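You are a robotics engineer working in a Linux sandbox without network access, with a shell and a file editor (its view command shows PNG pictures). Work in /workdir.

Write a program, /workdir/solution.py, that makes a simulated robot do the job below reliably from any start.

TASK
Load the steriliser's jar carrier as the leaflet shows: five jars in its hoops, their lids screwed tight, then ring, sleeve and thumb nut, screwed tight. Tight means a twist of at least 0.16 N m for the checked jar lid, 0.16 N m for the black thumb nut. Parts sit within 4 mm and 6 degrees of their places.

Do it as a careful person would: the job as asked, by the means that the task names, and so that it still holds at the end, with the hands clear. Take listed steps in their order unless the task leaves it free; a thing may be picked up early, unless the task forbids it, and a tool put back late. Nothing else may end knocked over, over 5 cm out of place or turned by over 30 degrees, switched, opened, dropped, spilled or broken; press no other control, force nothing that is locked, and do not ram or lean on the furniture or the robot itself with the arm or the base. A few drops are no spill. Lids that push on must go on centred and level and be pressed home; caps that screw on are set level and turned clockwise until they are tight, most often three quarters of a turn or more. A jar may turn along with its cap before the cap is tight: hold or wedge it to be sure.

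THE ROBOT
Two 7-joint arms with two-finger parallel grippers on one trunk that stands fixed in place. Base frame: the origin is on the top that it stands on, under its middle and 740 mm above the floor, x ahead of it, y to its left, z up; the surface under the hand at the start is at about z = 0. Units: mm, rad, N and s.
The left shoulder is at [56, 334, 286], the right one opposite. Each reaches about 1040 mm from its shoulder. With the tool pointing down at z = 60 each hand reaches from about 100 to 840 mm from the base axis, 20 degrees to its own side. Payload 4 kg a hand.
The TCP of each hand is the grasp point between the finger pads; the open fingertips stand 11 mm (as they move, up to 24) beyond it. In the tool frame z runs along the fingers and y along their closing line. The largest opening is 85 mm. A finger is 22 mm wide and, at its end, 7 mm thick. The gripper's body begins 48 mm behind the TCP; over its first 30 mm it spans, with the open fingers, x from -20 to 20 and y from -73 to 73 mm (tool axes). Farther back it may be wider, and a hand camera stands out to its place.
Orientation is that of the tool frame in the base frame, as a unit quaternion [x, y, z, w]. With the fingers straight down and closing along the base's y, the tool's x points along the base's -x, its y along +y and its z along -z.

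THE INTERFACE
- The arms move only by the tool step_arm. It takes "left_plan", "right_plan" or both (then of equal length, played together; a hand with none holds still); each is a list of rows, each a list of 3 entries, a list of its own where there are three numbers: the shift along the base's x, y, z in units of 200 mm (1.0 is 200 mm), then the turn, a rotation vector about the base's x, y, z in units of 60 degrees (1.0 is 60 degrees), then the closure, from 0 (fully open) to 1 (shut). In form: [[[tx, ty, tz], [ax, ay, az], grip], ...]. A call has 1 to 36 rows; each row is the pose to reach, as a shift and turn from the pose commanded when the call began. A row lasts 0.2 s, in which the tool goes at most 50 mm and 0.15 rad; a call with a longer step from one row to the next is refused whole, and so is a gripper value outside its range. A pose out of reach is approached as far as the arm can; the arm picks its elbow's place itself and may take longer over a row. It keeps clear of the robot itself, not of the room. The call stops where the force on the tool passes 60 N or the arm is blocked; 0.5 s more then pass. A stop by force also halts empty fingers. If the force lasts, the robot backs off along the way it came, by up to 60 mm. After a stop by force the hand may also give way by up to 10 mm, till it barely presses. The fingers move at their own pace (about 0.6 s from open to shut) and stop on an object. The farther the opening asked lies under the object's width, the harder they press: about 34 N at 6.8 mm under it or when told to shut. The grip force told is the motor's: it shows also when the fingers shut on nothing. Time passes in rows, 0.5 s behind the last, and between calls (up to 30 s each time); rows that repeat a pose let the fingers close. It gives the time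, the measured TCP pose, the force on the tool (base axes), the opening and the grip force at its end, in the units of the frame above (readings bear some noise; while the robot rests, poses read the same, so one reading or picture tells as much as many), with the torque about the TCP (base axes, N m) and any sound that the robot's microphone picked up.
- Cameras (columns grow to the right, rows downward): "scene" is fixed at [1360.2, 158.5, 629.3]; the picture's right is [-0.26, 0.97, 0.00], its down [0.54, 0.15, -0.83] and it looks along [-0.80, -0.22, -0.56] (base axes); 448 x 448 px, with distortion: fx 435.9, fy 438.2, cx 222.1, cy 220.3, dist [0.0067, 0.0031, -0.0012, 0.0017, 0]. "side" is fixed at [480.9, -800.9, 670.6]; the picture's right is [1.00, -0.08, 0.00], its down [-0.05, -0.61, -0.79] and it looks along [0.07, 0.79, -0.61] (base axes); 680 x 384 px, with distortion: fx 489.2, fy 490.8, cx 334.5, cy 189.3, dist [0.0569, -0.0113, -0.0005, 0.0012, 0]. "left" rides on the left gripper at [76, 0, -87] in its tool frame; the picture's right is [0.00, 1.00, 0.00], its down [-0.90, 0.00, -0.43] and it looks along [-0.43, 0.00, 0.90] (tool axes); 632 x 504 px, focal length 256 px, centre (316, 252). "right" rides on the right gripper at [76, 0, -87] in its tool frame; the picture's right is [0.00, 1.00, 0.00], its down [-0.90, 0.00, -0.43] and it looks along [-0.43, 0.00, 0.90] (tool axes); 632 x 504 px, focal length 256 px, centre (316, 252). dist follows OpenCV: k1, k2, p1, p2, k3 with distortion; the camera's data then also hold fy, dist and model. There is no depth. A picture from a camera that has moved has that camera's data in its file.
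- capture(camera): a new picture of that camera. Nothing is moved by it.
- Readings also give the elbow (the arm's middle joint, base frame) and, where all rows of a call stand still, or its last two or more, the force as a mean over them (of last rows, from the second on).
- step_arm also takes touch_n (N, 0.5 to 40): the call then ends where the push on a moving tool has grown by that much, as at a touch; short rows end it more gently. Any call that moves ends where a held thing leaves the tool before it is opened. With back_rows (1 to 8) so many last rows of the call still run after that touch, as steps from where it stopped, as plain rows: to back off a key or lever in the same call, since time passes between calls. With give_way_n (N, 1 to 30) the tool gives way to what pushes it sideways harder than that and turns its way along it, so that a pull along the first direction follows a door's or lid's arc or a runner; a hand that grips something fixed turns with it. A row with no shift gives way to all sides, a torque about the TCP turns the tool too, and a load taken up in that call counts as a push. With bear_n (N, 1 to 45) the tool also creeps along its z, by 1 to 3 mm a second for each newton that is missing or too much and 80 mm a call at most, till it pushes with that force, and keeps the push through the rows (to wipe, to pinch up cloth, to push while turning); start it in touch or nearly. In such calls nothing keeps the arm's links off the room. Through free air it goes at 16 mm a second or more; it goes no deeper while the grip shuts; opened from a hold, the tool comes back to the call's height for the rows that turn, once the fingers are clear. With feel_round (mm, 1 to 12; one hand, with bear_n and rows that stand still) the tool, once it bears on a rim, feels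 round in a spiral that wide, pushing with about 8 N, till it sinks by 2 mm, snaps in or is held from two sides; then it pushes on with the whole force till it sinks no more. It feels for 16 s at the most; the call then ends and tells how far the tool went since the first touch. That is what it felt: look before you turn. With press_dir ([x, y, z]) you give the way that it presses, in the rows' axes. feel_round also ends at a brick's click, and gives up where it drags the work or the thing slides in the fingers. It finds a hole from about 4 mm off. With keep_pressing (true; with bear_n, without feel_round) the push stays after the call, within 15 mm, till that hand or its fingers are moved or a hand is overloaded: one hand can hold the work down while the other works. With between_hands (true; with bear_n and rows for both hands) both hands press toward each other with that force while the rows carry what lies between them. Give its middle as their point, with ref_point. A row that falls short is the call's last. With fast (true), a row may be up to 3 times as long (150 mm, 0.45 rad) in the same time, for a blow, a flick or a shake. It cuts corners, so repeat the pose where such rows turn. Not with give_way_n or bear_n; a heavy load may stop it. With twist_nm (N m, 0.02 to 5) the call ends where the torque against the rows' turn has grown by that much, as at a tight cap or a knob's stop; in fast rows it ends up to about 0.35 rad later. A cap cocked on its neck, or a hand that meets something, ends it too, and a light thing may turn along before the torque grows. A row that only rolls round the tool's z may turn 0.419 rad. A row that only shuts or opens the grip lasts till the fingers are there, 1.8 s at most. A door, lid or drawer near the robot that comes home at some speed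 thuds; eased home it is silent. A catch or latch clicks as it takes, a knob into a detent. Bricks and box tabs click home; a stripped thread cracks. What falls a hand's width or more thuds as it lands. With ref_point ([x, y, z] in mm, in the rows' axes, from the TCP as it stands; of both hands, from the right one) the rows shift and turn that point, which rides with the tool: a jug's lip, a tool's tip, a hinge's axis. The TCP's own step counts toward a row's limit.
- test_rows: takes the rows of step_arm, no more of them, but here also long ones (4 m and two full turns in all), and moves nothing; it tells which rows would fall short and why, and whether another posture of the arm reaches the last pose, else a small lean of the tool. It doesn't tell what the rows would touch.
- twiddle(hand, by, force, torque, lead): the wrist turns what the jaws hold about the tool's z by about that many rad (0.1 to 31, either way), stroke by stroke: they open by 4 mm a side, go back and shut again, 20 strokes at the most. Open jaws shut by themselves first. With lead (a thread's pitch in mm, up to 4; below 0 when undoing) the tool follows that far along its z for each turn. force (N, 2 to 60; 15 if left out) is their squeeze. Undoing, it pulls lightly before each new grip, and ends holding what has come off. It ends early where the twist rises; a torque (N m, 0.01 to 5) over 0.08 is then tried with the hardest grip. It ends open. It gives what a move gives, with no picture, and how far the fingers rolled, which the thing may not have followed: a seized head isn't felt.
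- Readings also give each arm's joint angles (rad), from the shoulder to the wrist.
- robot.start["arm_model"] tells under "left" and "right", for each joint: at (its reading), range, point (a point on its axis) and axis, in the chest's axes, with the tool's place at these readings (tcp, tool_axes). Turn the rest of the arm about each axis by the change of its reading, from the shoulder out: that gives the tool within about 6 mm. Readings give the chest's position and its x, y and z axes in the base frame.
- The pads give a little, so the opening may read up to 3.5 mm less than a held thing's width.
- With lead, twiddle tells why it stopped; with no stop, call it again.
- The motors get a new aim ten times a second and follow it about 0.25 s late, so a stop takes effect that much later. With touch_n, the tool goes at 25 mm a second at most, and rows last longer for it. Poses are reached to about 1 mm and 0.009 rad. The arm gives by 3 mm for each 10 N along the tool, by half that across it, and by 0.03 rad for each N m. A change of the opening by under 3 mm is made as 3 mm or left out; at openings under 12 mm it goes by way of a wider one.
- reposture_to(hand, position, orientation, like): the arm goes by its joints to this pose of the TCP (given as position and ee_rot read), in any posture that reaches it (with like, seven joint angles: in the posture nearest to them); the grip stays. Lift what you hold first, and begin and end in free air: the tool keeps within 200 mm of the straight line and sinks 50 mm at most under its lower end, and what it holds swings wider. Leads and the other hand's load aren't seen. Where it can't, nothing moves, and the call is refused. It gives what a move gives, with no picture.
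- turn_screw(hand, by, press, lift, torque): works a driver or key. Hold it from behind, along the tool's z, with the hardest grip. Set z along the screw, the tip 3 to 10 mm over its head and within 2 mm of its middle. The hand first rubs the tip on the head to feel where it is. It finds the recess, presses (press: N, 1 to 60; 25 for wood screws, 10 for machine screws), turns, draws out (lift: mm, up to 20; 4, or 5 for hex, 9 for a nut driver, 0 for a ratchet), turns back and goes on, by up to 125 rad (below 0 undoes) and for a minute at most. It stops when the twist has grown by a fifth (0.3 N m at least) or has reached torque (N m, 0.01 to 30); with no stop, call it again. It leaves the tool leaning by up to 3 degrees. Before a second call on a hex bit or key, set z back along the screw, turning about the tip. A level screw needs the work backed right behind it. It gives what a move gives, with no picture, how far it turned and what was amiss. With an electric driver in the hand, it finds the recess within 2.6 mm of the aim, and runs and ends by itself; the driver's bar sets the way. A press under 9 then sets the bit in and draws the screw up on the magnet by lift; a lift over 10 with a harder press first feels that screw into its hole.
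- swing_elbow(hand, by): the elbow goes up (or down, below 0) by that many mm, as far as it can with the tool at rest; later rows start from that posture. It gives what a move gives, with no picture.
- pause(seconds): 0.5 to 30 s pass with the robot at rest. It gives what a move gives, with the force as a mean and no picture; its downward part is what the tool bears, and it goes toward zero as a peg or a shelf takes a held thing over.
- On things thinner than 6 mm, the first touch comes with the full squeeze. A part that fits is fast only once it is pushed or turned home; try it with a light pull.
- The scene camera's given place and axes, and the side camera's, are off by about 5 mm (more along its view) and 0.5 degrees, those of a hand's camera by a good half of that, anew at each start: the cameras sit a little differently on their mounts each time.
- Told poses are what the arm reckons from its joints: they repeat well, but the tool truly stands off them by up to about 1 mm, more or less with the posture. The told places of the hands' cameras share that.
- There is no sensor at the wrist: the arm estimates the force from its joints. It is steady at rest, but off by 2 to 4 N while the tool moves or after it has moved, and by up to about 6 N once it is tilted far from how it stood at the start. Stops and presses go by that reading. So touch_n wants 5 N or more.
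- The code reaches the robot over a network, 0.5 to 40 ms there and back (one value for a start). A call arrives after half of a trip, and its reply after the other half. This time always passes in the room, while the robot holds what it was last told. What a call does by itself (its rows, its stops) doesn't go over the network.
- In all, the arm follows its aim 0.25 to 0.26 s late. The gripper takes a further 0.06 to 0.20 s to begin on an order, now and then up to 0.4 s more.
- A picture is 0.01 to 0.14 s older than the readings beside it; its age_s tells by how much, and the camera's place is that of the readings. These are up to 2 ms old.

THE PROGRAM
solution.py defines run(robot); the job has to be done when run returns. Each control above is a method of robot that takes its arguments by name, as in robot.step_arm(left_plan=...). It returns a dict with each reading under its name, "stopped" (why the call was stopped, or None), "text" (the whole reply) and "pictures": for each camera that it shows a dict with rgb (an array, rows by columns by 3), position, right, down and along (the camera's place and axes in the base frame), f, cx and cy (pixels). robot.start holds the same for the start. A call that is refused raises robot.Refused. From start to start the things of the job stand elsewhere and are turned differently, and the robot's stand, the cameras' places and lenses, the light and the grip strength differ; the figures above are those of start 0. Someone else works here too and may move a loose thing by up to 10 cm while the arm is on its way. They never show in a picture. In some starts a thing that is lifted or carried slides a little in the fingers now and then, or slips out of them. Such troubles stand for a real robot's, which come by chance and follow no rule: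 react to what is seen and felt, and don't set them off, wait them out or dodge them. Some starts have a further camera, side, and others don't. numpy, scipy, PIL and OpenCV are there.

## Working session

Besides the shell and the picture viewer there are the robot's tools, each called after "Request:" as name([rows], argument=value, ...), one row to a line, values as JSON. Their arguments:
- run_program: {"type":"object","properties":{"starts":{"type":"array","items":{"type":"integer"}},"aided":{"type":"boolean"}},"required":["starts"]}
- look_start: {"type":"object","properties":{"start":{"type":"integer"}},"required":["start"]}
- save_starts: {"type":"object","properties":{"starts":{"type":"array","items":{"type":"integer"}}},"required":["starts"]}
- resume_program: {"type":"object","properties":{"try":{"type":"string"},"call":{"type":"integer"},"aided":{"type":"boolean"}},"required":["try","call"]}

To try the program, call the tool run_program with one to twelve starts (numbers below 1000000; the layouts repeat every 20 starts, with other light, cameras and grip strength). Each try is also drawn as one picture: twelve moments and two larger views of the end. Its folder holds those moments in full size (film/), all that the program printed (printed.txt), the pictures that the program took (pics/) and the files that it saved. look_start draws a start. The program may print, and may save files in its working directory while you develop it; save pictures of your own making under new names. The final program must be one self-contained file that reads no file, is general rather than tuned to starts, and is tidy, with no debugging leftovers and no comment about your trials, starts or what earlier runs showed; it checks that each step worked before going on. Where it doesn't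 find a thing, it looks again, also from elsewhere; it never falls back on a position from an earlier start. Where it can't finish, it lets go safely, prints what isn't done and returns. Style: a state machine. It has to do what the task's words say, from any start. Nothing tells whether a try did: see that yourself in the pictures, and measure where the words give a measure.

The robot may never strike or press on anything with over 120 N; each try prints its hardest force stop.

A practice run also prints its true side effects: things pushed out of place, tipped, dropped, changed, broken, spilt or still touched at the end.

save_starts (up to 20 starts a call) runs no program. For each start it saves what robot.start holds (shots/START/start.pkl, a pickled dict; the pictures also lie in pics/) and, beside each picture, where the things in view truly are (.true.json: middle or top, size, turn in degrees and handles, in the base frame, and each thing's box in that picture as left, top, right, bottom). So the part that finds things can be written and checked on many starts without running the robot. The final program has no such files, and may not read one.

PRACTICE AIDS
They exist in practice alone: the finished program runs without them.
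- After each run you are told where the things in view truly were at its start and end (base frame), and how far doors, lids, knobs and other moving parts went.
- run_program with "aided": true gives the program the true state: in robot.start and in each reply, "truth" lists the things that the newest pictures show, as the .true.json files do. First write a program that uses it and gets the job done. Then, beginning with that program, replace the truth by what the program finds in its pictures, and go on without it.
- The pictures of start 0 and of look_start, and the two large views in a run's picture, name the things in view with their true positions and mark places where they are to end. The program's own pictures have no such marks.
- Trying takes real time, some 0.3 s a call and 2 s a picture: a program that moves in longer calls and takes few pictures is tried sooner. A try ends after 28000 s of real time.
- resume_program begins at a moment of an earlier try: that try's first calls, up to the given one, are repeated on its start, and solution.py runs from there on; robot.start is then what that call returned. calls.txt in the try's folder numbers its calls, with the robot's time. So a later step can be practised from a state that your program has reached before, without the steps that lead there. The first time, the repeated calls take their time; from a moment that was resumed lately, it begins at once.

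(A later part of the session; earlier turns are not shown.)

```bash
cd /workdir; cat src/b_world.py
```

```text
# ---------------------------------------------------------------- the things and the room they take

SIZES = {"jar": (27.0, 66.0), "lid": (26.0, 10.5), "ring": (74.0, 22.0), "sleeve": (10.0, 40.0), "nut": (16.0, 17.0),
         "post": (4.0, 70.0)}
COUNTS = {"jar": 5, "lid": 5, "ring": 1, "sleeve": 1, "nut": 1}
HUB_RADIUS, RING_THICKNESS = 11.0, 3.0
BOARD_TOP, BOARD_HALF = 12.0, vec(345, 170)
PLATE_TOP, PLATE_RADIUS = 20.4, 103.0
HOOP_TOP, HOOP_RADIUS, HOOP_CIRCLE = 48.0, 33.0, 66.0
POST_TOP, POST_RADIUS = 171.0, 4.0
SEATS = {"jar": PLATE_TOP, "lid": 80.3, "ring": 88.3, "sleeve": 110.3, "nut": 159.0}
ENTRIES = {"jar": HOOP_TOP, "lid": 86.4, "ring": POST_TOP, "sleeve": POST_TOP, "nut": POST_TOP, "post": POST_TOP}
SCREWED_DOWN = {"lid": 77.8, "nut": 150.6}
LEAFLET_SIZE, LEAFLET_LEAN = vec(420, 193, 265), 133.0
EASY_REACH, TABLE_SIDE, SHELF_TOP = 695.0, 625.0, 385.0
FIFTH = 2 * np.pi / 5


class Trouble(Exception):
    """A step did not work out."""


class Thing:
    """A round part: its middle, its axis (foot to top), its turn about the vertical and its slot in the carrier."""

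    def __init__(self, kind, centre, axis=UP, spin=0.0, slot=None):
        self.kind, self.centre, self.axis, self.spin = kind, np.array(centre, float), unit(axis), spin
        self.radius, self.height = SIZES[kind]
        self.slot, self.screwed, self.tight = slot, False, False

    def __repr__(self):
        return "%s at (%.1f, %.1f, %.1f), tilted %.0f deg" % (self.kind, *self.centre, math.degrees(self.tilt))

    @property
    def fitted(self):
        return self.slot is not None

    @property
    def flat(self):
        return self.kind in ("lid", "nut", "ring")

    @property
    def tilt(self):
        return angle_between(self.axis, UP)

    @property
    def look(self):
        return "lying " + self.kind if self.tilt > 1.1 and self.kind in ("jar", "sleeve") else self.kind

    @property
    def top(self):
        return self.centre + self.axis * self.height / 2

    @property
    def foot(self):
        return self.centre - self.axis * self.height / 2

    @property
    def grip_width(self):
        return 2 * (HUB_RADIUS if self.kind == "ring" else self.radius)

    def moved(self, R, shift):
        spin = bearing(swing(UP, R @ self.axis).T @ R @ swing(UP, self.axis) @ heading(self.spin))
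        return Thing(self.kind, R @ self.centre + shift, R @ self.axis, spin)

    def held_from(self, pose):
        """The same thing in the frame of a tool pose."""
        return self.moved(pose[1].T, -pose[1].T @ pose[0])

    def adopt(self, other):
        self.centre, self.axis, self.spin = other.centre, other.axis, other.spin

    def cylinders(self):
        if self.kind != "ring":
            return [(self.centre, self.axis, self.radius, self.height / 2)]
        return [(self.centre, self.axis, HUB_RADIUS, self.height / 2),
                (self.foot + self.axis * RING_THICKNESS / 2, self.axis, self.radius, RING_THICKNESS / 2)]

    def shell(self):
        """Points on the outside, for clearance checks."""
        rims = [circle(c + a * h * end, a, r, 12 if r < 40 else 30)
                for c, a, r, h in self.cylinders() for end in ((-1, 0, 1) if h > 10 else (-1, 1))]
        return np.vstack(rims + [self.foot[None]])


def circle(centre, axis, radius, count):
    u, v = across(axis)
    t = np.arange(count)[:, None] * 2 * np.pi / count
    return centre + radius * (np.cos(t) * u + np.sin(t) * v)


class Flat:
    """The place and turn of something that stands level: carrier, board or leaflet."""

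    def __init__(self, x, y, yaw):
        self.centre, self.yaw = vec(x, y, 0), float(yaw)

    def __repr__(self):
        return "(%.1f, %.1f), turned %.1f deg" % (*self.centre[:2], math.degrees(self.yaw))

    def to_base(self, local):
        return np.asarray(local) @ rot(self.yaw * UP).T + self.centre

    def to_local(self, points):
        return (np.asarray(points) - self.centre) @ rot(self.yaw * UP)


def box_distance(local, half):
    d = np.abs(local) - half
    return np.linalg.norm(np.maximum(d, 0), axis=-1) + np.minimum(d.max(-1), 0)


class World:
    """What is known of the table."""

    def __init__(self):
        self.things = []
        self.carrier = self.board = self.leaflet = None
        self.pegs = []

    def of(self, kind, fitted=None):
        return [t for t in self.things if t.kind == kind and fitted in (None, t.fitted)]

    def fitted(self):
        return [t for t in self.things if t.fitted]

    def in_slot(self, kind, slot):
        return next((t for t in self.of(kind) if t.slot == slot), None)

    def free_slots(self, kind):
        return [slot for slot in range(COUNTS[kind]) if self.in_slot(kind, slot) is None]

    def hoop(self, slot):
        return self.carrier.centre + HOOP_CIRCLE * heading(self.carrier.yaw + slot * FIFTH)

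    def seat(self, kind, slot):
        """A part as it stands when it has just been set in its slot."""
        place = self.hoop(slot) if kind in ("jar", "lid") else self.carrier.centre
        if kind == "lid" and self.in_slot("jar", slot):
            place = self.in_slot("jar", slot).centre
        return Thing(kind, at_height(place, SEATS[kind] + SIZES[kind][1] / 2), UP, self.carrier.yaw, slot)

    def move_carrier(self, carrier):
        """Takes a new place of the carrier over, for the parts in it as well."""
        old = self.carrier or carrier
        self.carrier = Flat(*carrier.centre[:2], old.yaw + wrap(5 * (carrier.yaw - old.yaw)) / 5)
        R = rot((self.carrier.yaw - old.yaw) * UP)
        for thing in self.fitted():
            thing.adopt(thing.moved(R, carrier.centre - R @ old.centre))

    def ring_turn(self, ring):
        """How far the ring's spokes are turned from the hoops."""
        return wrap(5 * (ring.spin - self.carrier.yaw)) / 5

    def within_board(self, p):
        """How far a place lies inside the board's edge; below zero outside."""
        return -float(box_distance(self.board.to_local(p)[:2], BOARD_HALF))

    def floor(self, p):
        return BOARD_TOP if self.within_board(p) > 0 else 0.0

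    def distance(self, points, skip=()):
        """Distance of points from the nearest thing; skip may name things, "floor" and "carrier"."""
        shapes = [(vec(-90, 0, 330), unit(vec(-0.3, 0, 1)), 75, 400), (vec(0, 0, 45), UP, 75, 45)]
        shapes += [c for t in self.things if t not in skip for c in t.cylinders()]
        shapes += [(at_height(peg, 19), UP, 5, 7) for peg in self.pegs]
        if self.carrier is not None and "carrier" not in skip:
            standing = [(self.carrier.centre, PLATE_RADIUS, PLATE_TOP), (self.carrier.centre, POST_RADIUS, POST_TOP)]
            standing += [(self.hoop(slot), HOOP_RADIUS, HOOP_TOP) for slot in range(COUNTS["jar"])]
            shapes += [(at_height(place, top / 2), UP, radius, top / 2) for place, radius, top in standing]
        centres, axes, radii, halves = (np.array(column) for column in zip(*shapes))
        flat = points.reshape(-1, 3)
        along = flat @ axes.T - (centres * axes).sum(1)
        square = (flat ** 2).sum(1)[:, None] - 2 * flat @ centres.T + (centres ** 2).sum(1)
        side, end = np.sqrt(np.maximum(square - along ** 2, 0)) - radii, np.abs(along) - halves
        d = np.where((side > 0) & (end > 0), np.sqrt(side ** 2 + end ** 2), np.maximum(side, end)).min(1)
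        d = np.minimum(d, np.maximum(TABLE_SIDE - np.abs(flat[:, 1]), flat[:, 2] - SHELF_TOP))
        if "floor" not in skip:
            d = np.minimum(d, flat[:, 2])
            if self.board is not None:
                d = np.minimum(d, box_distance(self.board.to_local(flat), vec(*BOARD_HALF, BOARD_TOP)))
        return np.minimum(d, self.leaflet_distance(flat)).reshape(points.shape[:-1])

    def relief(self, places, reach, skip=()):
        """Height of the highest thing within reach of each place."""
        places = np.pad(places[..., :2], [(0, 0)] * (places.ndim - 1) + [(0, 1)])
        discs = [(vec(60, 330, 0), 65, 400), (vec(60, -330, 0), 65, 400), (vec(0, 0, 0), 90, 400),
                 (self.carrier.centre, PLATE_RADIUS, HOOP_TOP), (self.carrier.centre, POST_RADIUS, POST_TOP)]
        discs += [(peg, 5, 26) for peg in self.pegs]
        for centre, axis, radius, half in [c for t in self.things if t not in skip for c in t.cylinders()]:
            lean = math.hypot(*axis[:2])
            discs.append((centre, math.hypot(radius, half * lean), centre[2] + half * abs(axis[2]) + radius * lean))
        height = np.where(box_distance(self.board.to_local(places)[..., :2], BOARD_HALF) < reach, BOARD_TOP, 0.0)
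        for centre, radius, top in discs:
            near = np.linalg.norm(places[..., :2] - centre[:2], axis=-1) < radius + reach
            height = np.where(near, np.maximum(height, top), height)
        near = box_distance(self.leaflet.to_local(places)[..., :2], LEAFLET_SIZE[:2] / 2) < reach + 25
        return np.where(near, LEAFLET_SIZE[2], height)

    def low_way(self, start, goal, reach, skip, shoulder, cell=10.0):
        """A way, as seen from above, that keeps over low ground, over the board and within an arm's reach."""
        low = np.minimum(start, goal)[:2] - 260
        count = ((np.maximum(start, goal)[:2] + 260 - low) / cell).astype(int)
        places = low + cell * np.stack(np.indices(count), axis=-1)
        inside = -box_distance(self.board.to_local(np.pad(places, ((0, 0), (0, 0), (0, 1))))[..., :2], BOARD_HALF)
        toll = 1 + np.clip(1 - inside / 50, 0, 3) + np.maximum(self.relief(places, reach + 7, skip) - 14, 0) / 6
        farthest = max(EASY_REACH, gap(start, shoulder), gap(goal, shoulder))
        toll += np.maximum(np.linalg.norm(places - shoulder[:2], axis=-1) - farthest, 0)
        index = np.arange(toll.size).reshape(toll.shape)[2:-2, 2:-2].ravel()
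        hops = [(0, 1), (1, 0), (1, 1), (1, -1), (1, 2), (1, -2), (2, 1), (2, -1)]
        ends = np.concatenate([index + i * count[1] + j for i, j in hops])
        lengths = np.repeat([math.hypot(*hop) for hop in hops], len(index))
        index = np.tile(index, len(hops))
        graph = sparse.csr_matrix((lengths * (toll.flat[index] + toll.flat[ends]), (index, ends)), (toll.size,) * 2)
        first, last = (np.ravel_multi_index(np.round((p[:2] - low) / cell).astype(int), count) for p in (start, goal))
        before = dijkstra(graph, False, first, return_predecessors=True)[1]
        nodes = [last]
        while nodes[-1] != first:
            nodes.append(before[nodes[-1]])
        way = np.vstack([start[:2], places.reshape(-1, 2)[nodes[-2:0:-1]], goal[:2]])
        way[1:-1] = ndimage.uniform_filter1d(way, 3, axis=0)[1:-1]
        return way

    def leaflet_distance(self, points):
        """The leaflet leans back towards its +y; until it is found it may be anywhere."""
        _, depth, height = LEAFLET_SIZE
        if self.leaflet is None:
            return points[:, 2] - height + 10
        local = self.leaflet.to_local(points)
        face = (local + (0, depth / 2, 0)) @ unit(vec(0, -height, LEAFLET_LEAN))
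        return np.maximum(box_distance(local - UP * height / 2, LEAFLET_SIZE / 2), face) - 4


# ---------------------------------------------------------------- the arms

FULL_OPENING, SQUEEZE, RETREAT = 85.0, 8.0, 50.0


def fingertip(opening):
    """How far the fingertips stand beyond the TCP."""
    return float(np.interp(opening, [0, 20, 32, 52, 60, 72, 85], [24, 24, 23.3, 20.5, 18.7, 15.4, 11]))


def hand_spheres(opening):
    """Spheres (x, y, z, radius) in the tool frame that cover the gripper."""
    y, tip, shut = opening / 2, fingertip(opening), 1 - opening / FULL_OPENING
    half = [(x, y + out, tip - back, 0) for x in (-11, 0, 11)
            for out, back in ((0, 0), (7, 0), (0, 12), (12, 10), (0, 25), (13, 24), (0, 38), (14, 38))]
    outer = np.linspace(vec(y + 24, tip - 54), vec(62 - 7 * shut ** 2, -88 + 23 * shut), 4)
    inner = np.linspace(vec(y + 8, tip - 48), vec(13, -82), 4)
    half += [(x, a, b, 10) for x in (-8, 8) for a, b in np.vstack([outer, inner])]
    half += [(0, 10, -66, 18), (0, 28, -82, 20), (-42, 4, -92, 15), (-42, 4, -110, 15), (58, 24, -153, 25)]
    half += [(27 * math.cos(a), 27 * math.sin(a), -108, 13) for a in np.radians([22, 67, 112, 157])]
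    middle = [(82, 0, -99, 20), (52, 0, -114, 11), (58, 0, -153, 25)]
    middle += [(0, 0, z, 41) for z in (-135, -170, -205, -240, -275)]
    return np.vstack([half, np.array(half) * vec(1, -1, 1, 1), middle])


def link_spheres(points):
    """Centres and radii of spheres that cover the links, from the foot to the wrist."""
    shoulder, elbow, wrist = points[:, 1], points[:, 3], points[:, 5]
    foot = points[:, 0] * vec(1, 1, 0)
    centres = [foot + UP * z for z in (25, 70, 115, 160, 205)] + [shoulder]
    centres += [shoulder + (elbow - shoulder) * k / 7 for k in range(1, 8)]
    centres += [elbow + (wrist - elbow) * k / 6 for k in range(1, 7)]
    radii = vec(58, 58, 56, 56, 62, 80, 70, 60, 54, 54, 58, 66, 76, 64, 54, 48, 48, 52, 60)
    return np.stack(centres, axis=1), radii


def between(start, end, count):
    """Evenly spaced poses after start, up to end."""
    turn = rotvec(end[1] @ start[1].T)
    return [(start[0] + (end[0] - start[0]) * k / count, rot(turn * k / count) @ start[1])
            for k in range(1, count + 1)]


def steps_between(start, end, shift, turn):
    return int(max(norm(end[0] - start[0]) / shift, norm(rotvec(end[1] @ start[1].T)) / turn)) + 1


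class Rig:
    """The robot with its newest reading."""

    def __init__(self, robot, world):
        self.robot, self.world, self.reading = robot, world, robot.start
        self.hands = [Hand(self, "left"), Hand(self, "right")]

    def call(self, name, **arguments):
        try:
            reply = getattr(self.robot, name)(**arguments)
        except self.robot.Refused as refusal:
            raise Trouble("%s was refused: %s" % (name, refusal))
        self.reading = {**self.reading, **reply}
        return reply


class Hand:
    """One arm: where it can go without touching anything, and moving it there."""

    def __init__(self, rig, side):
        self.rig, self.world, self.side = rig, rig.world, side
        self.chain = Chain(rig.reading["arm_model"][side], np.array(rig.reading["chest position"]))
        self.aim, self.asked = self.pose, self.opening
        self.load = self.held = None
        self.mount = np.zeros(6)
        way = 1 if side == "left" else -1
        self.parked = min(self.chain.postures(vec(300, 500 * way, 410), tool(-0.6 * way)), key=lambda q: abs(q[2]))
        self.random = np.random.default_rng(0)

    def read(self, name):
        return np.array(self.rig.reading["%s_%s" % (self.side, name)], float)

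    @property
    def pose(self):
        return self.read("position"), Rotation.from_quat(self.read("ee_rot")).as_matrix()

    @property
    def joints(self):
        return self.read("joint angles")

    @property
    def opening(self):
        return float(self.read("gripper_width"))

    def twist_about(self, place):
        """The torque on the tool about the vertical through a place."""
        return float((self.read("torque") + np.cross((self.pose[0] - place) / 1000, self.read("wrist_force")))[2])

    @property
    def carried(self):
        return self.held.moved(self.pose[1], self.pose[0])

    def take(self, thing):
        """Notes that the fingers have closed on a thing, which centres it between them."""
        self.load, self.held = thing, thing.held_from(self.pose)
        spin = self.carried.spin
        self.held.centre[1], self.held.axis = 0, unit(self.held.axis * (1, 0, 1))
        self.held = Thing(thing.kind, self.carried.centre, self.carried.axis, spin).held_from(self.pose)

    def grips(self, thing):
        """Whether the fingers press on something as wide as this thing."""
        return self.read("gripper_force") > 10 and -4 < self.opening - thing.grip_width < 3

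    def look(self):
        return View(self.rig.call("capture", camera=self.side)["pictures"][self.side], self.mount, self.opening)

    @property
    def other(self):
        return next(hand for hand in self.rig.hands if hand is not self)

    def spheres(self, q, opening=None):
        p, R, points, _ = self.chain.forward(q)
        hand = hand_spheres(self.opening if opening is None else opening)
        links, radii = link_spheres(points)
        return p[:, None] + hand[:, :3] @ R.transpose(0, 2, 1), hand[:, 3], links, radii

    def link_room(self, q, beside=None):
        """Room from the arm's links to the things and to the robot itself, the other arm being parked or beside."""
        hand, hand_radii, links, radii = self.spheres(q)
        room = (self.world.distance(links[:, 6:]) - radii[6:]).min(1)
        big = hand_radii >= 15
        moving, moving_radii = np.hstack([links[:, 6:], hand[:, big]]), np.r_[radii[6:], hand_radii[big]]
        own = np.linalg.norm(moving[:, 11:, None] - links[:, None, :8], axis=-1) - moving_radii[11:, None] - radii[:8]
        theirs, _, their_links, _ = self.other.spheres(self.other.parked if beside is None else beside)
        fixed = np.vstack([their_links[0], theirs[0, big]])
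        fixed_radii = np.r_[radii[:6] - 10, radii[6:] + 25, hand_radii[big] + 25]
        apart = np.linalg.norm(moving[:, :, None] - fixed, axis=-1) - moving_radii[:, None] - fixed_radii
        return np.minimum(room, np.minimum(own.min((1, 2)) + 10, apart.min((1, 2))))

    def travel_room(self, q):
        """Room of the whole arm with its load."""
        p, R, _, _ = self.chain.forward(q)
        hand = hand_spheres(self.opening)
        if self.load is not None:
            hand = np.vstack([hand, np.pad(self.held.shell(), ((0, 0), (0, 1)))])
        points = p[:, None] + hand[:, :3] @ R.transpose(0, 2, 1)
        room = (self.world.distance(points, [self.load]) - hand[:, 3]).min(1)
        return np.minimum(room, self.link_room(q, self.other.joints))

    def follow(self, q, poses, spare=1.0):
        """Of postures at the first pose, those that get along straight lines through the others with some spare."""
        start = q = q[self.link_room(q) > 2 + 5 * spare] if len(q) else q
        slack = self.chain.slack(q)
        for a, b in zip(poses, poses[1:]):
            for p, R in between(a, b, steps_between(a, b, 60, 0.5)):
                if not len(q):
                    break
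                q, good = self.chain.refine(q, p, R)
                good &= (self.chain.slack(q) > 0.05 + 0.07 * spare) & (q[:, 3] > 0.25 + 0.2 * spare)
                good &= self.link_room(q) > 2 + 5 * spare
                start, q, slack = start[good], q[good], np.minimum(slack, self.chain.slack(q))[good]
        return start, slack

    def posture_for(self, poses, origin=None):
        """The best posture from which to go through these poses, and its cost; None where there is none."""
        q, slack = self.follow(self.chain.postures(*poses[0]), poses)
        if not len(q):
            return None, math.inf
        origin = self.joints if origin is None else origin
        change = np.abs(q - origin)
        cost = (change.max(1) + 0.15 * change.sum(1) + 0.8 * np.abs(q[:, 2]) + 6 * np.maximum(0.3 - slack, 0)
                + 3 * np.maximum(0.7 - q[:, 3], 0) + np.maximum(50 - self.link_room(q), 0) / 25)
        return q[cost.argmin()], float(cost.min())

    def trace(self, poses, **stops):
        """Passes through poses, one in each row; tells whether a stop that was asked for ended that."""
        grip = float(np.clip(1 - self.asked / FULL_OPENING, 0, 1))
        for first in range(0, len(poses), 36):
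            part, (p, R) = poses[first:first + 36], self.aim
            rows = [[((q - p) / 200).tolist(), (rotvec(S @ R.T) / (np.pi / 3)).tolist(), grip] for q, S in part]
            stopped = self.rig.call("step_arm", **{self.side + "_plan": rows}, **stops)["stopped"]
            if not stops and not stopped and not self.is_at(part[-1]):
                self.rig.call("pause", seconds=1.0)
            missed = not stops and not self.is_at(part[-1])
            self.aim = self.pose if stopped or missed or "bear_n" in stops else part[-1]
            if missed or stopped and (not stops or self.load is not None and "left the tool" in stopped):
                raise Trouble("the %s hand did not get where it was sent (%s)" % (self.side, stopped))
            if stopped:
                return True
        return False

    def is_at(self, pose):
        return norm(self.pose[0] - pose[0]) < 3.5 and norm(rotvec(self.pose[1] @ pose[1].T)) < 0.04

    def line(self, p=None, R=None, opening=None, pace=45.0, turn=0.14, dwell=0, **stops):
        goal = (self.aim[0] if p is None else np.array(p, float), self.aim[1] if R is None else R)
        self.asked = self.asked if opening is None else float(np.clip(opening, 0, FULL_OPENING))
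        return self.trace(between(self.aim, goal, steps_between(self.aim, goal, pace, turn)) + [goal] * dwell, **stops)

    def set_opening(self, opening):
        self.line(opening=opening, dwell=1, twist_nm=2)

    def reach(self, pose):
        """Brings the open fingers round a thing, and stops if they meet it."""
        if self.line(*pose, pace=8, touch_n=10) and norm(self.pose[0] - pose[0]) > 3:
            raise Trouble("the %s fingers met something on their way" % self.side)

    def grip(self, thing):
        self.set_opening(thing.grip_width - SQUEEZE)
        if not self.grips(thing):
            raise Trouble("the %s fingers did not close on the %s" % (self.side, thing.kind))

    def let_go(self, back=RETREAT):
        """Opens the fingers and draws them back along themselves, and off the post if they are round that."""
        if self.read("gripper_force") > 5:
            self.set_opening(self.opening + 11)
        self.load = None
        p = self.aim[0] - back * self.aim[1][:, 2]
        if self.world.carrier is not None and gap(p, self.world.carrier.centre) < 25:
            p[2] = max(p[2], POST_TOP + 44)
        if self.line(p, pace=30, twist_nm=2):
            self.line(p, pace=30, twist_nm=2)

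    def free_between(self, a, b, room):
        """Whether the way keeps the wanted room, or near its two ends at least the room that there is."""
        count = int(np.abs(b - a).max() / 0.12 + np.abs(b - a)[:4].max() / 0.03) + 2
        q = np.linspace(a, b, count)
        moved = np.linalg.norm(self.chain.forward(q)[0][:, None] - room[0], axis=-1)
        needed = np.minimum(room[2], (room[1] + 0.025 * min(room[2], 6) * moved).min(1))
        return all((self.travel_room(q[i::4]) >= needed[i::4]).all() for i in range(min(4, count)))

    def raised(self, q, lift):
        """A posture like q with the hand higher, or as much of that as the arm allows."""
        p, R, _, _ = self.chain.forward(q)
        up, good = self.chain.refine(q, p[0] + UP * lift, R[0], 14)
        if good[0] and self.chain.slack(up)[0] > 0.08 and up[0, 3] > 0.25:
            return up[0]
        return q - vec(0, np.sign(q[1]) * lift / max(gap(p[0], self.chain.shoulder), 300), 0, 0, 0, 0, 0)

    def route(self, goal, margin):
        """Postures to pass on a free way to the goal posture."""
        start = self.joints
        ends = np.array([start, goal])
        room = (self.chain.forward(ends)[0], self.travel_room(ends) - (1 if margin > 2 else 5), margin)
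        if room[1][1] < -4 * (margin <= 2):
            return None

        def shortened(way):
            kept = [way[0]]
            for here, after in zip(way[1:], way[2:]):
                if not self.free_between(kept[-1], after, room):
                    kept.append(here)
            return kept[1:] + [goal]

        if self.free_between(start, goal, room):
            return [goal]
        heights = room[0][:, 2]
        for level in sorted(set(heights.max() + vec(0, 45, 100)) | {240, 300, 370, 440}):
            tops = [self.raised(q, level - z) if level > z + 10 else q for q, z in zip((start, goal), heights)]
            way = [start, *tops, goal]
            if all(a is b or self.free_between(a, b, room) for a, b in zip(way, way[1:])):
                return shortened(way)
        way = self.explored(start, goal, room)
        return way and shortened(way)

    def explored(self, start, goal, room):
        """A way found by growing short free steps at random from both ends until they can be joined, or None."""
        trees = [[[q]] + [[q, up] for up in (self.raised(q, lift) for lift in (40, 120, 240))
                          if self.free_between(q, up, room)] for q in (start, goal)]
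        for k in range(400):
            own, other = trees[k % 2], trees[1 - k % 2]
            aim = (start + goal) / 2 + self.random.normal(size=7) * vec(0.9, 0.6, 0.9, 0.6, 0.8, 0.7, 1)
            way = min(own, key=lambda way: norm(way[-1] - aim))
            q = way[-1] + 0.5 * unit(aim - way[-1])
            if self.chain.slack(q) > 0.1 and q[3] > 0.3 and self.free_between(way[-1], q, room):
                own.append(way + [q])
                rest = min(other, key=lambda way: norm(way[-1] - q))
                if self.free_between(q, rest[-1], room):
                    return (own[-1] + rest[::-1])[::-1 if k % 2 else 1]
        return None

    def travel(self, goal):
        """Goes to a posture through free air, in pieces short enough to be followed as planned."""
        way = self.route(goal, 25) or self.route(goal, 14) or self.route(goal, 6) or self.route(goal, 1)
        if way is None:
            raise Trouble("the %s arm has no free way" % self.side)
        for q in way:
            start = self.joints
            if np.abs(q - start).max() < 0.01:
                continue
            for piece in np.linspace(start, q, self.pieces(start, q) + 1)[1:]:
                p, R, _, _ = self.chain.forward(piece)
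                stopped = self.rig.call("reposture_to", hand=self.side, position=p[0].tolist(), like=piece.tolist(),
                                        orientation=Rotation.from_matrix(R[0]).as_quat().tolist())["stopped"]
                self.aim = (p[0], R[0])
                if stopped or norm(self.pose[0] - p[0]) > 4:
                    self.aim = self.pose
                    raise Trouble("the %s arm was held up on its way (%s)" % (self.side, stopped))

    def pieces(self, a, b):
        for count in range(1, 6):
            path = self.chain.forward(np.linspace(a, b, 8 * count + 1))[0]
            parts = [path[8 * i:8 * i + 9] for i in range(count)]
            if all(np.linalg.norm(part - np.linspace(part[0], part[-1], 9), axis=1).max() < 130
                   and part[:, 2].min() > min(part[0, 2], part[-1, 2]) - 30 for part in parts):
                return count
        return 6

    def park(self):
        if norm(self.pose[0] - self.chain.forward(self.parked)[0][0]) > 10:
            self.travel(self.parked)

    def go(self, poses):
        """Goes to the first of these poses in a posture from which the others can be reached."""
        q, _ = self.posture_for(poses)
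        if q is None:
            raise Trouble("the %s hand cannot reach there" % self.side)
        self.travel(q)
```

```bash
cd /workdir; cat src/c_view.py; cat dev/log.py dev/tm.py
```

```text
# ---------------------------------------------------------------- pictures

def blur(image, sigma):
    return cv2.GaussianBlur(image, (0, 0), sigma)


def sample(image, u, v):
    """The image's values at two-dimensional arrays of columns and rows; zero outside."""
    u, v = np.asarray(u, np.float32), np.asarray(v, np.float32)
    return np.concatenate([cv2.remap(image, u[i:i + 30000], v[i:i + 30000], cv2.INTER_LINEAR)
                           for i in range(0, len(u), 30000)])


class View:
    """A picture of a hand's camera; mount is that camera's offset from its told place."""

    def __init__(self, picture, mount, opening):
        self.rgb, self.mount, self.opening = np.asarray(picture["rgb"], np.float32), mount, opening
        self.told = np.array(picture["position"], float), Rotation.from_matrix(
            np.array([picture[axis] for axis in ("right", "down", "along")]).T).as_matrix()
        self.focal, self.middle = float(picture["f"]), (float(picture["cx"]) - 0.5, float(picture["cy"]) - 0.5)
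        self.edge_maps = {}
        self.clear = self.beside_fingers()

    def camera(self, mount=None):
        mount = self.mount if mount is None else mount
        return self.told[0] + self.told[1] @ mount[:3], self.told[1] @ rot(mount[3:])

    def pixels(self, local):
        return local[..., :2] / np.maximum(local[..., 2:], 5) * self.focal + self.middle

    def project(self, points, mount=None):
        place, axes = self.camera(mount)
        return self.pixels((points - place) @ axes)

    def shows(self, point):
        return sample(self.clear, *self.project(point)[:, None, None])[0, 0] > 0.5

    def on_level(self, pixels, z):
        """Where the rays through these pixels meet the level z."""
        place, axes = self.camera()
        rays = np.concatenate([(pixels - self.middle) / self.focal, np.ones_like(pixels[..., :1])], -1) @ axes.T
        return place + rays * (z - place[2]) / np.minimum(rays[..., 2:], -1e-3)

    def fill(self, image, pixels, value):
        cv2.fillConvexPoly(image, cv2.convexHull(np.clip(pixels, -4000, 4000).round().astype(np.int32)), value)

    def beside_fingers(self):
        """One where the picture shows something else than the gripper."""
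        clear = np.ones(self.rgb.shape[:2], np.float32)
        y, tip = self.opening / 2, fingertip(self.opening)
        pad = [(x, y + out, tip - back) for x in (-11.5, 11.5) for out, back in ((0, 0), (8, 0), (0, 40), (15, 38))]
        link = [(x, *yz) for x in (-20, 20) for yz in ((y + 2, tip - 40), (y + 16, tip - 38), (y + 34, tip - 52),
                                                       (4, -80), (72, -80))]
        for part in pad, link:
            for mirror in vec(1, 1, 1), vec(1, -1, 1):
                local = (np.array(part) * mirror - LENS) @ LENS_AXES - self.mount[:3]
                self.fill(clear, self.pixels(local @ rot(self.mount[3:])), 0)
        clear[int(0.84 * len(clear)):] = 0
        return cv2.erode(clear, np.ones((5, 5)), borderValue=0)

    def beside(self, things):
        """One where the picture shows neither the gripper nor one of these things."""
        seen, (lens, axes) = self.clear.copy(), self.camera()
        for thing in things:
            centre, axis, radius, half = thing.cylinders()[0]
            rims = np.vstack([circle(centre + end * half * axis, axis, radius + 1, 16) for end in (-1, 1)])
            if ((rims - lens) @ axes[:, 2]).min() > 20:
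                self.fill(seen, self.project(rims), 0)
        return seen

    def edges(self, scale):
        """Slopes of light, redness and yellowness, and the run of edges, relative to the contrast round about."""
        scale = scale or (1.4 if self.told[0][2] > 295 else 2.8)
        if scale not in self.edge_maps:
            red, green, blue = np.moveaxis(blur(self.rgb, scale), -1, 0)
            light = (red + green + blue) / 3
            slopes = [np.gradient(layer)[::-1] for layer in (light, (red - green) / (light + 25),
                                                             (green - blue) / (light + 25))]
            slopes[0] = [slope / (light + 25) for slope in slopes[0]]
            maps, faint = [], (0.012 / scale) ** 2
            for x, y in slopes:
                contrast = np.sqrt(blur(x * x + y * y, 2.5 * scale) + faint)
                maps += [x / contrast, y / contrast]
            x, y = np.moveaxis(slopes, 1, 0)
            contrast = blur((x * x + y * y).sum(0), 2.5 * scale) + 3 * faint
            maps += [(x * x - y * y).sum(0) / contrast / 2, (x * y).sum(0) / contrast]
            self.edge_maps[scale] = np.dstack(maps[:4]), np.dstack(maps[4:])
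        return self.edge_maps[scale]

    def along_edges(self, points, tangents, scale, seen):
        """The four kinds of edge across short pieces of line (camera axes first), and their length in sight."""
        depth = np.maximum(points[2], 20)
        x, y = points[0] / depth, points[1] / depth
        nx, ny = tangents[1] - y * tangents[2], x * tangents[2] - tangents[0]
        length = np.sqrt(nx * nx + ny * ny) + 1e-6
        nx, ny = nx / length, ny / length
        u, v = x * self.focal + self.middle[0], y * self.focal + self.middle[1]
        a, b = (sample(maps, u, v) for maps in self.edges(scale))
        found = (a[..., 0] * nx + a[..., 1] * ny, a[..., 2] * nx + a[..., 3] * ny, b[..., 0] * nx + b[..., 1] * ny,
                 b[..., 2] * (nx * nx - ny * ny) + b[..., 3] * 2 * nx * ny)
        return found, sample(seen, u, v) * length * self.focal / depth * (points[2] > 20)

    def from_above(self, centre, half, step, hiding):
        """Brightness and validity of the picture, laid out on a level square."""
        offsets = np.arange(-half, half + step / 2, step)
        places = centre + np.stack(np.meshgrid(offsets, offsets, [0.0]), -1)[:, :, 0]
        u, v = np.moveaxis(self.project(places), -1, 0)
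        return sample(self.rgb, u, v).mean(-1), sample(self.beside(hiding), u, v)


def climb(score, start, spread, rounds=14, count=160, seed=0):
    """Finds the highest score near start by sampling ever more closely round the best tries."""
    random, best, spread = np.random.default_rng(seed), np.array(start, float), np.array(spread, float)
    middle, shape = best, np.diag(spread)
    for _ in range(rounds):
        tries = np.vstack([best, middle, middle + random.normal(size=(count, len(best))) @ shape])
        values = score(tries)
        elite = tries[np.argsort(-values)[:count // 8]]
        best, middle = elite[0], elite.mean(0)
        covariance = 0.8 * np.cov(elite.T) + 0.2 * shape.T @ shape + np.diag((0.004 * spread) ** 2)
        shape = np.linalg.cholesky(covariance).T
    return best, float(values.max())


# ---------------------------------------------------------------- the carrier, known by the holes in its plate

HOLES = np.array([(22 + 13.5 * k) * heading((j + k % 2 / 2) * FIFTH / (2 + k)) + UP * PLATE_TOP
                  for k in range(6) for j in range(10 + 5 * k)])


def dark_spots(view, centre, half, step, hiding=()):
    """How much each place at the plate's level looks like one of its holes, and whether it is in sight."""
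    grey, seen = view.from_above(at_height(centre, PLATE_TOP), half, step, hiding)
    grey = np.log(grey + 12)
    spots = blur(grey, 4.5 / step) - blur(grey, 1.6 / step)
    seen = (blur(seen, 3 / step) > 0.9).astype(np.float32)
    return spots * seen / np.sqrt(blur(spots ** 2 * seen, 8 / step) + 0.03 ** 2), seen


def hole_places(tries):
    """The holes, as complex numbers, for tries of x, y and yaw."""
    return (tries[:, :1] + 1j * tries[:, 1:2]) + np.exp(1j * tries[:, 2:]) * (HOLES[:, 0] + 1j * HOLES[:, 1])


def match_holes(view, guess, reach, turn, hiding=()):
    """The carrier near a guess in one view, how surely it is there, and the pixels of the holes seen."""
    half = PLATE_RADIUS + reach + 15
    spots, seen = dark_spots(view, guess.centre, half, 1.0, hiding)

    def score(tries):
        at = hole_places(tries) + half * (1 + 1j)
        return sample(spots, at.real, at.imag).sum(1) / np.sqrt(sample(seen, at.real, at.imag).sum(1) + 10)

    shifts = np.arange(-reach, reach + 0.1, 2.0)
    tries = np.stack(np.meshgrid(shifts, shifts, guess.yaw + np.arange(-turn, turn, 0.03)), -1).reshape(-1, 3)
    best, sureness = climb(score, tries[score(tries).argmax()], (1, 1, 0.015), 7, 64)
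    at = hole_places(best[None])[0] + half * (1 + 1j)
    window = (np.arange(-3, 4) + 1j * np.arange(-3, 4)[:, None]).ravel()
    window = window[np.abs(window) < 3.5]
    for _ in range(4):
        weight = np.maximum(sample(spots, (at[:, None] + window).real, (at[:, None] + window).imag), 0) ** 2
        at = at + weight @ window / (weight.sum(1) + 1e-6)
    found = np.flatnonzero(weight.max(1) > 2.5)
    places = np.column_stack([at.real - half, at.imag - half, np.full(len(at), PLATE_TOP)]) + guess.centre
    return Flat(*(guess.centre[:2] + best[:2]), best[2]), sureness, (found, view.project(places[found]))


def carriers_in(view, centre, half):
    """The likeliest places of the carrier in a wide square."""
    offsets = np.hypot(*np.meshgrid(*[np.arange(-104, 105, 2.0)] * 2))
    rings = np.cos(2 * np.pi * (offsets - 22) / 13.5) * (np.abs(offsets - 55.75) < 40.5)
    fit = cv2.filter2D(dark_spots(view, centre, half, 2.0)[0], -1, rings, borderType=cv2.BORDER_CONSTANT)
    for _ in range(3):
        row, column = np.unravel_index(fit.argmax(), fit.shape)
        cv2.circle(fit, (int(column), int(row)), 4, 0, -1)
        yield match_holes(view, Flat(centre[0] + 2 * column - half, centre[1] + 2 * row - half, 0), 4, FIFTH / 2)[:2]


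def calibrate(views, carrier):
    """Corrects the mount of one hand's camera by its views of the carrier; gives the carrier as it sees it."""
    matches = [(view, *match_holes(view, carrier, 18, 0.05)) for view in views]
    matches = [(view, *holes) for view, _, sureness, holes in matches if sureness > 9]
    if len(matches) < 2:
        raise Trouble("the carrier's holes could not be made out")

    def misses(x):
        holes, slack = Flat(*x[6:9]).to_base(HOLES), x[9:].reshape(-1, 3)
        errors = [(view.project(holes[found] + off, x[:6]) - pixels).ravel()
                  for (view, found, pixels), off in zip(matches, slack)]
        errors = np.r_[np.concatenate(errors) / 0.4, slack.ravel() / 0.2]
        return np.r_[errors / (1 + errors ** 2 / 2) ** 0.25, x[:3] / vec(1.6, 1.6, 3.4), x[3:6] / 0.004]

    x = least_squares(misses, np.r_[views[0].mount, carrier.centre[:2], carrier.yaw, np.zeros(3 * len(matches))],
                      x_scale="jac", max_nfev=40).x
    views[0].mount[:] = x[:6]
    for view in views:
        view.clear = view.beside_fingers()
    return Flat(*x[6:9])

import time as _time, os as _os, json as _json, pickle as _pickle, traceback as _tb
np.set_printoptions(precision=2,suppress=True,linewidth=250)
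_T0=_time.time(); _TRUTH=[]; _REC=[]; _JOB=[]
KN={'small rillettes jar':'jar','checked jar lid':'lid','clamping ring':'ring','wooden sleeve':'sleeve','black thumb nut':'nut','jar carrier':'carrier','leaflet':'leaflet','jar board':'board'}
def LOG(*a):
    with open('log.txt','a') as f: print('%5.0f'%(_time.time()-_T0),*a,file=f)
def _f(v): return '['+' '.join('%.1f'%x for x in v)+']'
def _th(t): return dict(kind=t.kind,centre=t.centre.tolist(),axis=t.axis.tolist(),spin=t.spin,slot=t.slot,tight=t.tight,screwed=t.screwed)
def _state():
    j=_JOB[0]; w=j.world; fl=lambda f:None if f is None else (*f.centre[:2].tolist(),f.yaw)
    return dict(things=[_th(t) for t in w.things],carrier=fl(w.carrier),board=fl(w.board),leaflet=fl(w.leaflet),mounts={h.side:h.mount.tolist() for h in j.rig.hands},hand=j.hand.side,
        load=None if j.hand.load not in w.things else w.things.index(j.hand.load),carried=None if j.hand.load is None else _th(j.hand.carried),state=getattr(j,'_now',''))
_call=Rig.call
def _logged(self,name,**kw):
    try: r=_call(self,name,**kw)
    except Trouble as e:
        LOG('   REFUSED',name,e); raise
    n=getattr(self.robot,'_n',0)
    h=kw.get('hand') or ('left' if 'left_plan' in kw else 'right' if 'right_plan' in kw else _JOB[0].hand.side if name=='pause' else None)
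    if h:
        R=Rotation.from_quat(r[h+'_ee_rot']).as_matrix(); H=self.hands[h=='right']
        ex=[l.split('; the commanded')[0][:120] for l in r['text'].split('\n') if not l.startswith(('left_','right_','time','chest')) and 'allow' not in l]
        lr=H.link_room(H.joints[None],H.other.joints)[0]
        LOG('   #%d'%n,name[:4],h[0],'t%.0f'%r['time'],_f(r[h+'_position']),'yaw %.0f tilt %.1f'%(np.degrees(bearing(-R[:,0])),np.degrees(angle_between(R[:,2],-UP))),'Fz',r[h+'_wrist_force'][2],'Tz',r[h+'_torque'][2],'w',r[h+'_gripper_width'],r[h+'_gripper_force'],
            ' '.join('%s=%s'%(k,v) for k,v in kw.items() if k not in ('hand','position','like','orientation','left_plan','right_plan')),'LINKROOM %.0f'%lr if lr<3 and getattr(_JOB[0],'_now','') not in('hold_jar','tighten_lid') else '','DQ %.2f'%np.abs(H.joints-kw['like']).max() if 'like' in kw and np.abs(H.joints-kw['like']).max()>.12 else '',
            'TW %.2f %.2f'%(H.twist_about(_JOB[0].thing.centre),H.other.twist_about(_JOB[0].thing.centre)) if getattr(_JOB[0],'_now','')=='tighten_lid' else '','Fxy %s'%_f(r[h+'_wrist_force'][:2]) if norm(r[h+'_wrist_force'][:2])>7 else '',*ex)
    else:
        _TRUTH[:]=[dict(t,k=KN[t['name']]) for t in r.get('truth',[]) if t['name'] in KN]; H=self.hands[kw['camera']=='right']
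        _REC.append(dict(_state(),n=n,cam=kw['camera'],truth=list(_TRUTH),opening=H.opening,R=H.pose[1].tolist())); _json.dump(_REC,open('rec.json','w'),default=float)
        LOG('   #%d'%n,'capture',len(_REC)-1)
    return r
Rig.call=_logged
def _err(t,kind=None):
    c=[o for o in _TRUTH if o['k']==(kind or t.kind)]
    if not c: return ''
    o=min(c,key=lambda o:norm(vec(*o['centre'])-t.centre)); e=t.centre-vec(*o['centre'][:2],np.mean(o['foot_top_z']))
    return 'err%s tilt%d'%(_f(e),o['tilt'])+(' spin%.1f'%((np.degrees(t.spin)-o['yaw']-90+36)%72-36) if kind or t.kind=='ring' else '')
def _wrap(name,show):
    f=globals()[name]
    def g(*a,**k):
        r=f(*a,**k)
        try: s=show(r,*a)
        except Exception as e: s='logerr %r'%e
        if s: LOG(' ',name,s)
        return r
    globals()[name]=g
_wrap('search_parts',lambda r,w,kind,*a:' | '.join('%s v%.2f %s'%(t,t.value,_err(t) if len(a)>3 else '') for t in r) or 'no '+kind)
_wrap('measure_held',lambda r,t,*a:'%s v%.2f d%s %s'%(r[0],r[1],_f(r[0].centre-t.centre),_err(r[0])))
_wrap('measure_fitted',lambda r,w,t,*a:'%s%s z%.1f v%.2f d%s %s'%(t.kind,t.slot,r[0].foot[2],r[1],_f(r[0].centre-t.centre),_err(r[0])))
_wrap('match_holes',lambda r,v,g,reach,*a:reach==6 and 's%.1f d%s %.1f %s'%(r[1],_f((r[0].centre-g.centre)[:2]),np.degrees(r[0].yaw-g.yaw),_err(Thing('nut',at_height(r[0].centre,91.5),UP,r[0].yaw),'carrier')))
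def _state_wrap(name):
    f=getattr(Job,name)
    def g(self):
        self._now=name; x=''
        if name=='fetch': t=self.transfer; x='%s %s -> %s slot %s lean %.0f'%(t.hand.side,t.thing,t.goal,t.goal.slot,np.degrees(angle_between(t.pose[1][:,2],-t.thing.axis)))
        if name=='tighten_lid': c=self.clamp; x='holder %s rise %.0f lean %.0f sweep %.0f'%(c.holder.side,np.degrees(c.rise),np.degrees(angle_between(c.axes[1][:,2],-UP)),np.degrees(c.sweep))
        LOG('STATE',name,x)
        if name=='choose': _pickle.dump(_state(),open('state_%d.pkl'%getattr(self.rig.robot,'_n',0),'wb'))
        try: return f(self)
        except Exception as e: LOG('TROUBLE',name,e,'' if isinstance(e,Trouble) else 'CRASH '+_tb.format_exc()); raise
    g.__name__=name; setattr(Job,name,g)
for _n in 'survey inspect choose fetch carry set_down insert screw_lid back_off hold_jar shift_carrier tighten_lid turn_ring screw_nut recover leave'.split(): _state_wrap(_n)
_isd=Job.is_down
def _is_down(self,thing,opening,allowed):
    r=_isd(self,thing,opening,allowed); LOG('  is_down',thing.kind,r); return r
Job.is_down=_is_down
def run(robot):
    j=Job(robot); _JOB.append(j)
    if 'RESUME' in globals(): RESUME(j)
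    try: j.run()
    except Exception: LOG('CRASH',_tb.format_exc()); print('CRASH',_tb.format_exc()[-200:])
    finally: LOG('END troubles',j.troubles)
exec(open('/workdir/dev/hd.py').read().split("if __name__=='__main__':\n    want")[0])
import collections,time
np.set_printoptions(precision=1,suppress=True,linewidth=200)
def skin(thing, lens):
    points = []
    for centre, axis, radius, half in thing.cylinders():
        points += [circle(centre + half * axis, axis, r, int(4 * r)) for r in np.arange(radius + 1, max(radius - 17, 2), -1.3)]
        rim = circle(0, axis, radius, int(4 * radius))
        points += [centre + z * axis + rim[rim @ (lens - centre) > 1.3*radius ** 2] for z in np.arange(-half - 1, half, 1.6)]
    return np.vstack(points)
def feats(view,points,scale):
    u,v=np.moveaxis(view.project(points),-1,0)
    return np.concatenate([sample(m,u,v) for m in view.edges(scale)],-1)*sample(view.clear,u,v)[...,None]*W
W=vec(1,1,1,1,1,1,1,1)
def match(A,thA,B,thB,R):
    pA=skin(thA,A.camera()[0]); T=swing(UP,thB.axis)@rot((thB.spin-thA.spin)*UP)@swing(UP,thA.axis).T
    rel=(pA-thA.centre)@T.T
    def score(tries,scale):
        a=feats(A,pA[None],scale)[0]
        turned=rel+tries[:,3,None,None]*0.02*np.cross(R[:,1],rel)
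        b=feats(B,turned+(thB.centre+tries[:,:3]@R.T)[:,None],scale)
        return (a*b).sum((1,2))/np.sqrt((a*a).sum()*(b*b).sum((1,2))+1e-6)
    tries=np.array([(x,0,z,0) for x in np.arange(-13.5,14,1.5) for z in np.arange(-12,15,1.5)])
    v=score(tries,MEDIUM)
    best,val=climb(lambda t:score(t,FINE)-0.002*t[:,3]**2,tries[v.argmax()],(1,.5,1,1),8,48)
    return best,val,score(np.zeros((1,4)),FINE)[0]
rows=collections.defaultdict(list)
for d,i,r,th,true,tilt in held_cases(RUNS[int(sys.argv[1])::2]):
    if true is None: continue
    Rr=rrecs(d); l=r['things'][r['load']]; thA=Thing(l['kind'],l['centre'],l['axis'],l['spin']); R=np.array(r['R']); t0=time.time()
    best,val,v0=match(rview(Rr[i-1]),thA,rview(r),th,R)
    tr=(true-th.centre)@R; e=best[:3]-tr; rows[th.kind].append(np.r_[e,val,tr,best])
    if np.abs(tr).max()>2.5 or np.abs(e).max()>2.5: print(d[-2:],i,th.kind,'true',tr,tilt,'meas',best,'v %.2f v0 %.2f %.1fs'%(val,v0,time.time()-t0))
for k,a in rows.items(): a=np.array(a); print(k,len(a),'err',a[:,:3].mean(0),a[:,:3].std(0),'v %.2f..%.2f'%(a[:,3].min(),a[:,3].max()),'meas sd',a[:,7:].std(0))
```

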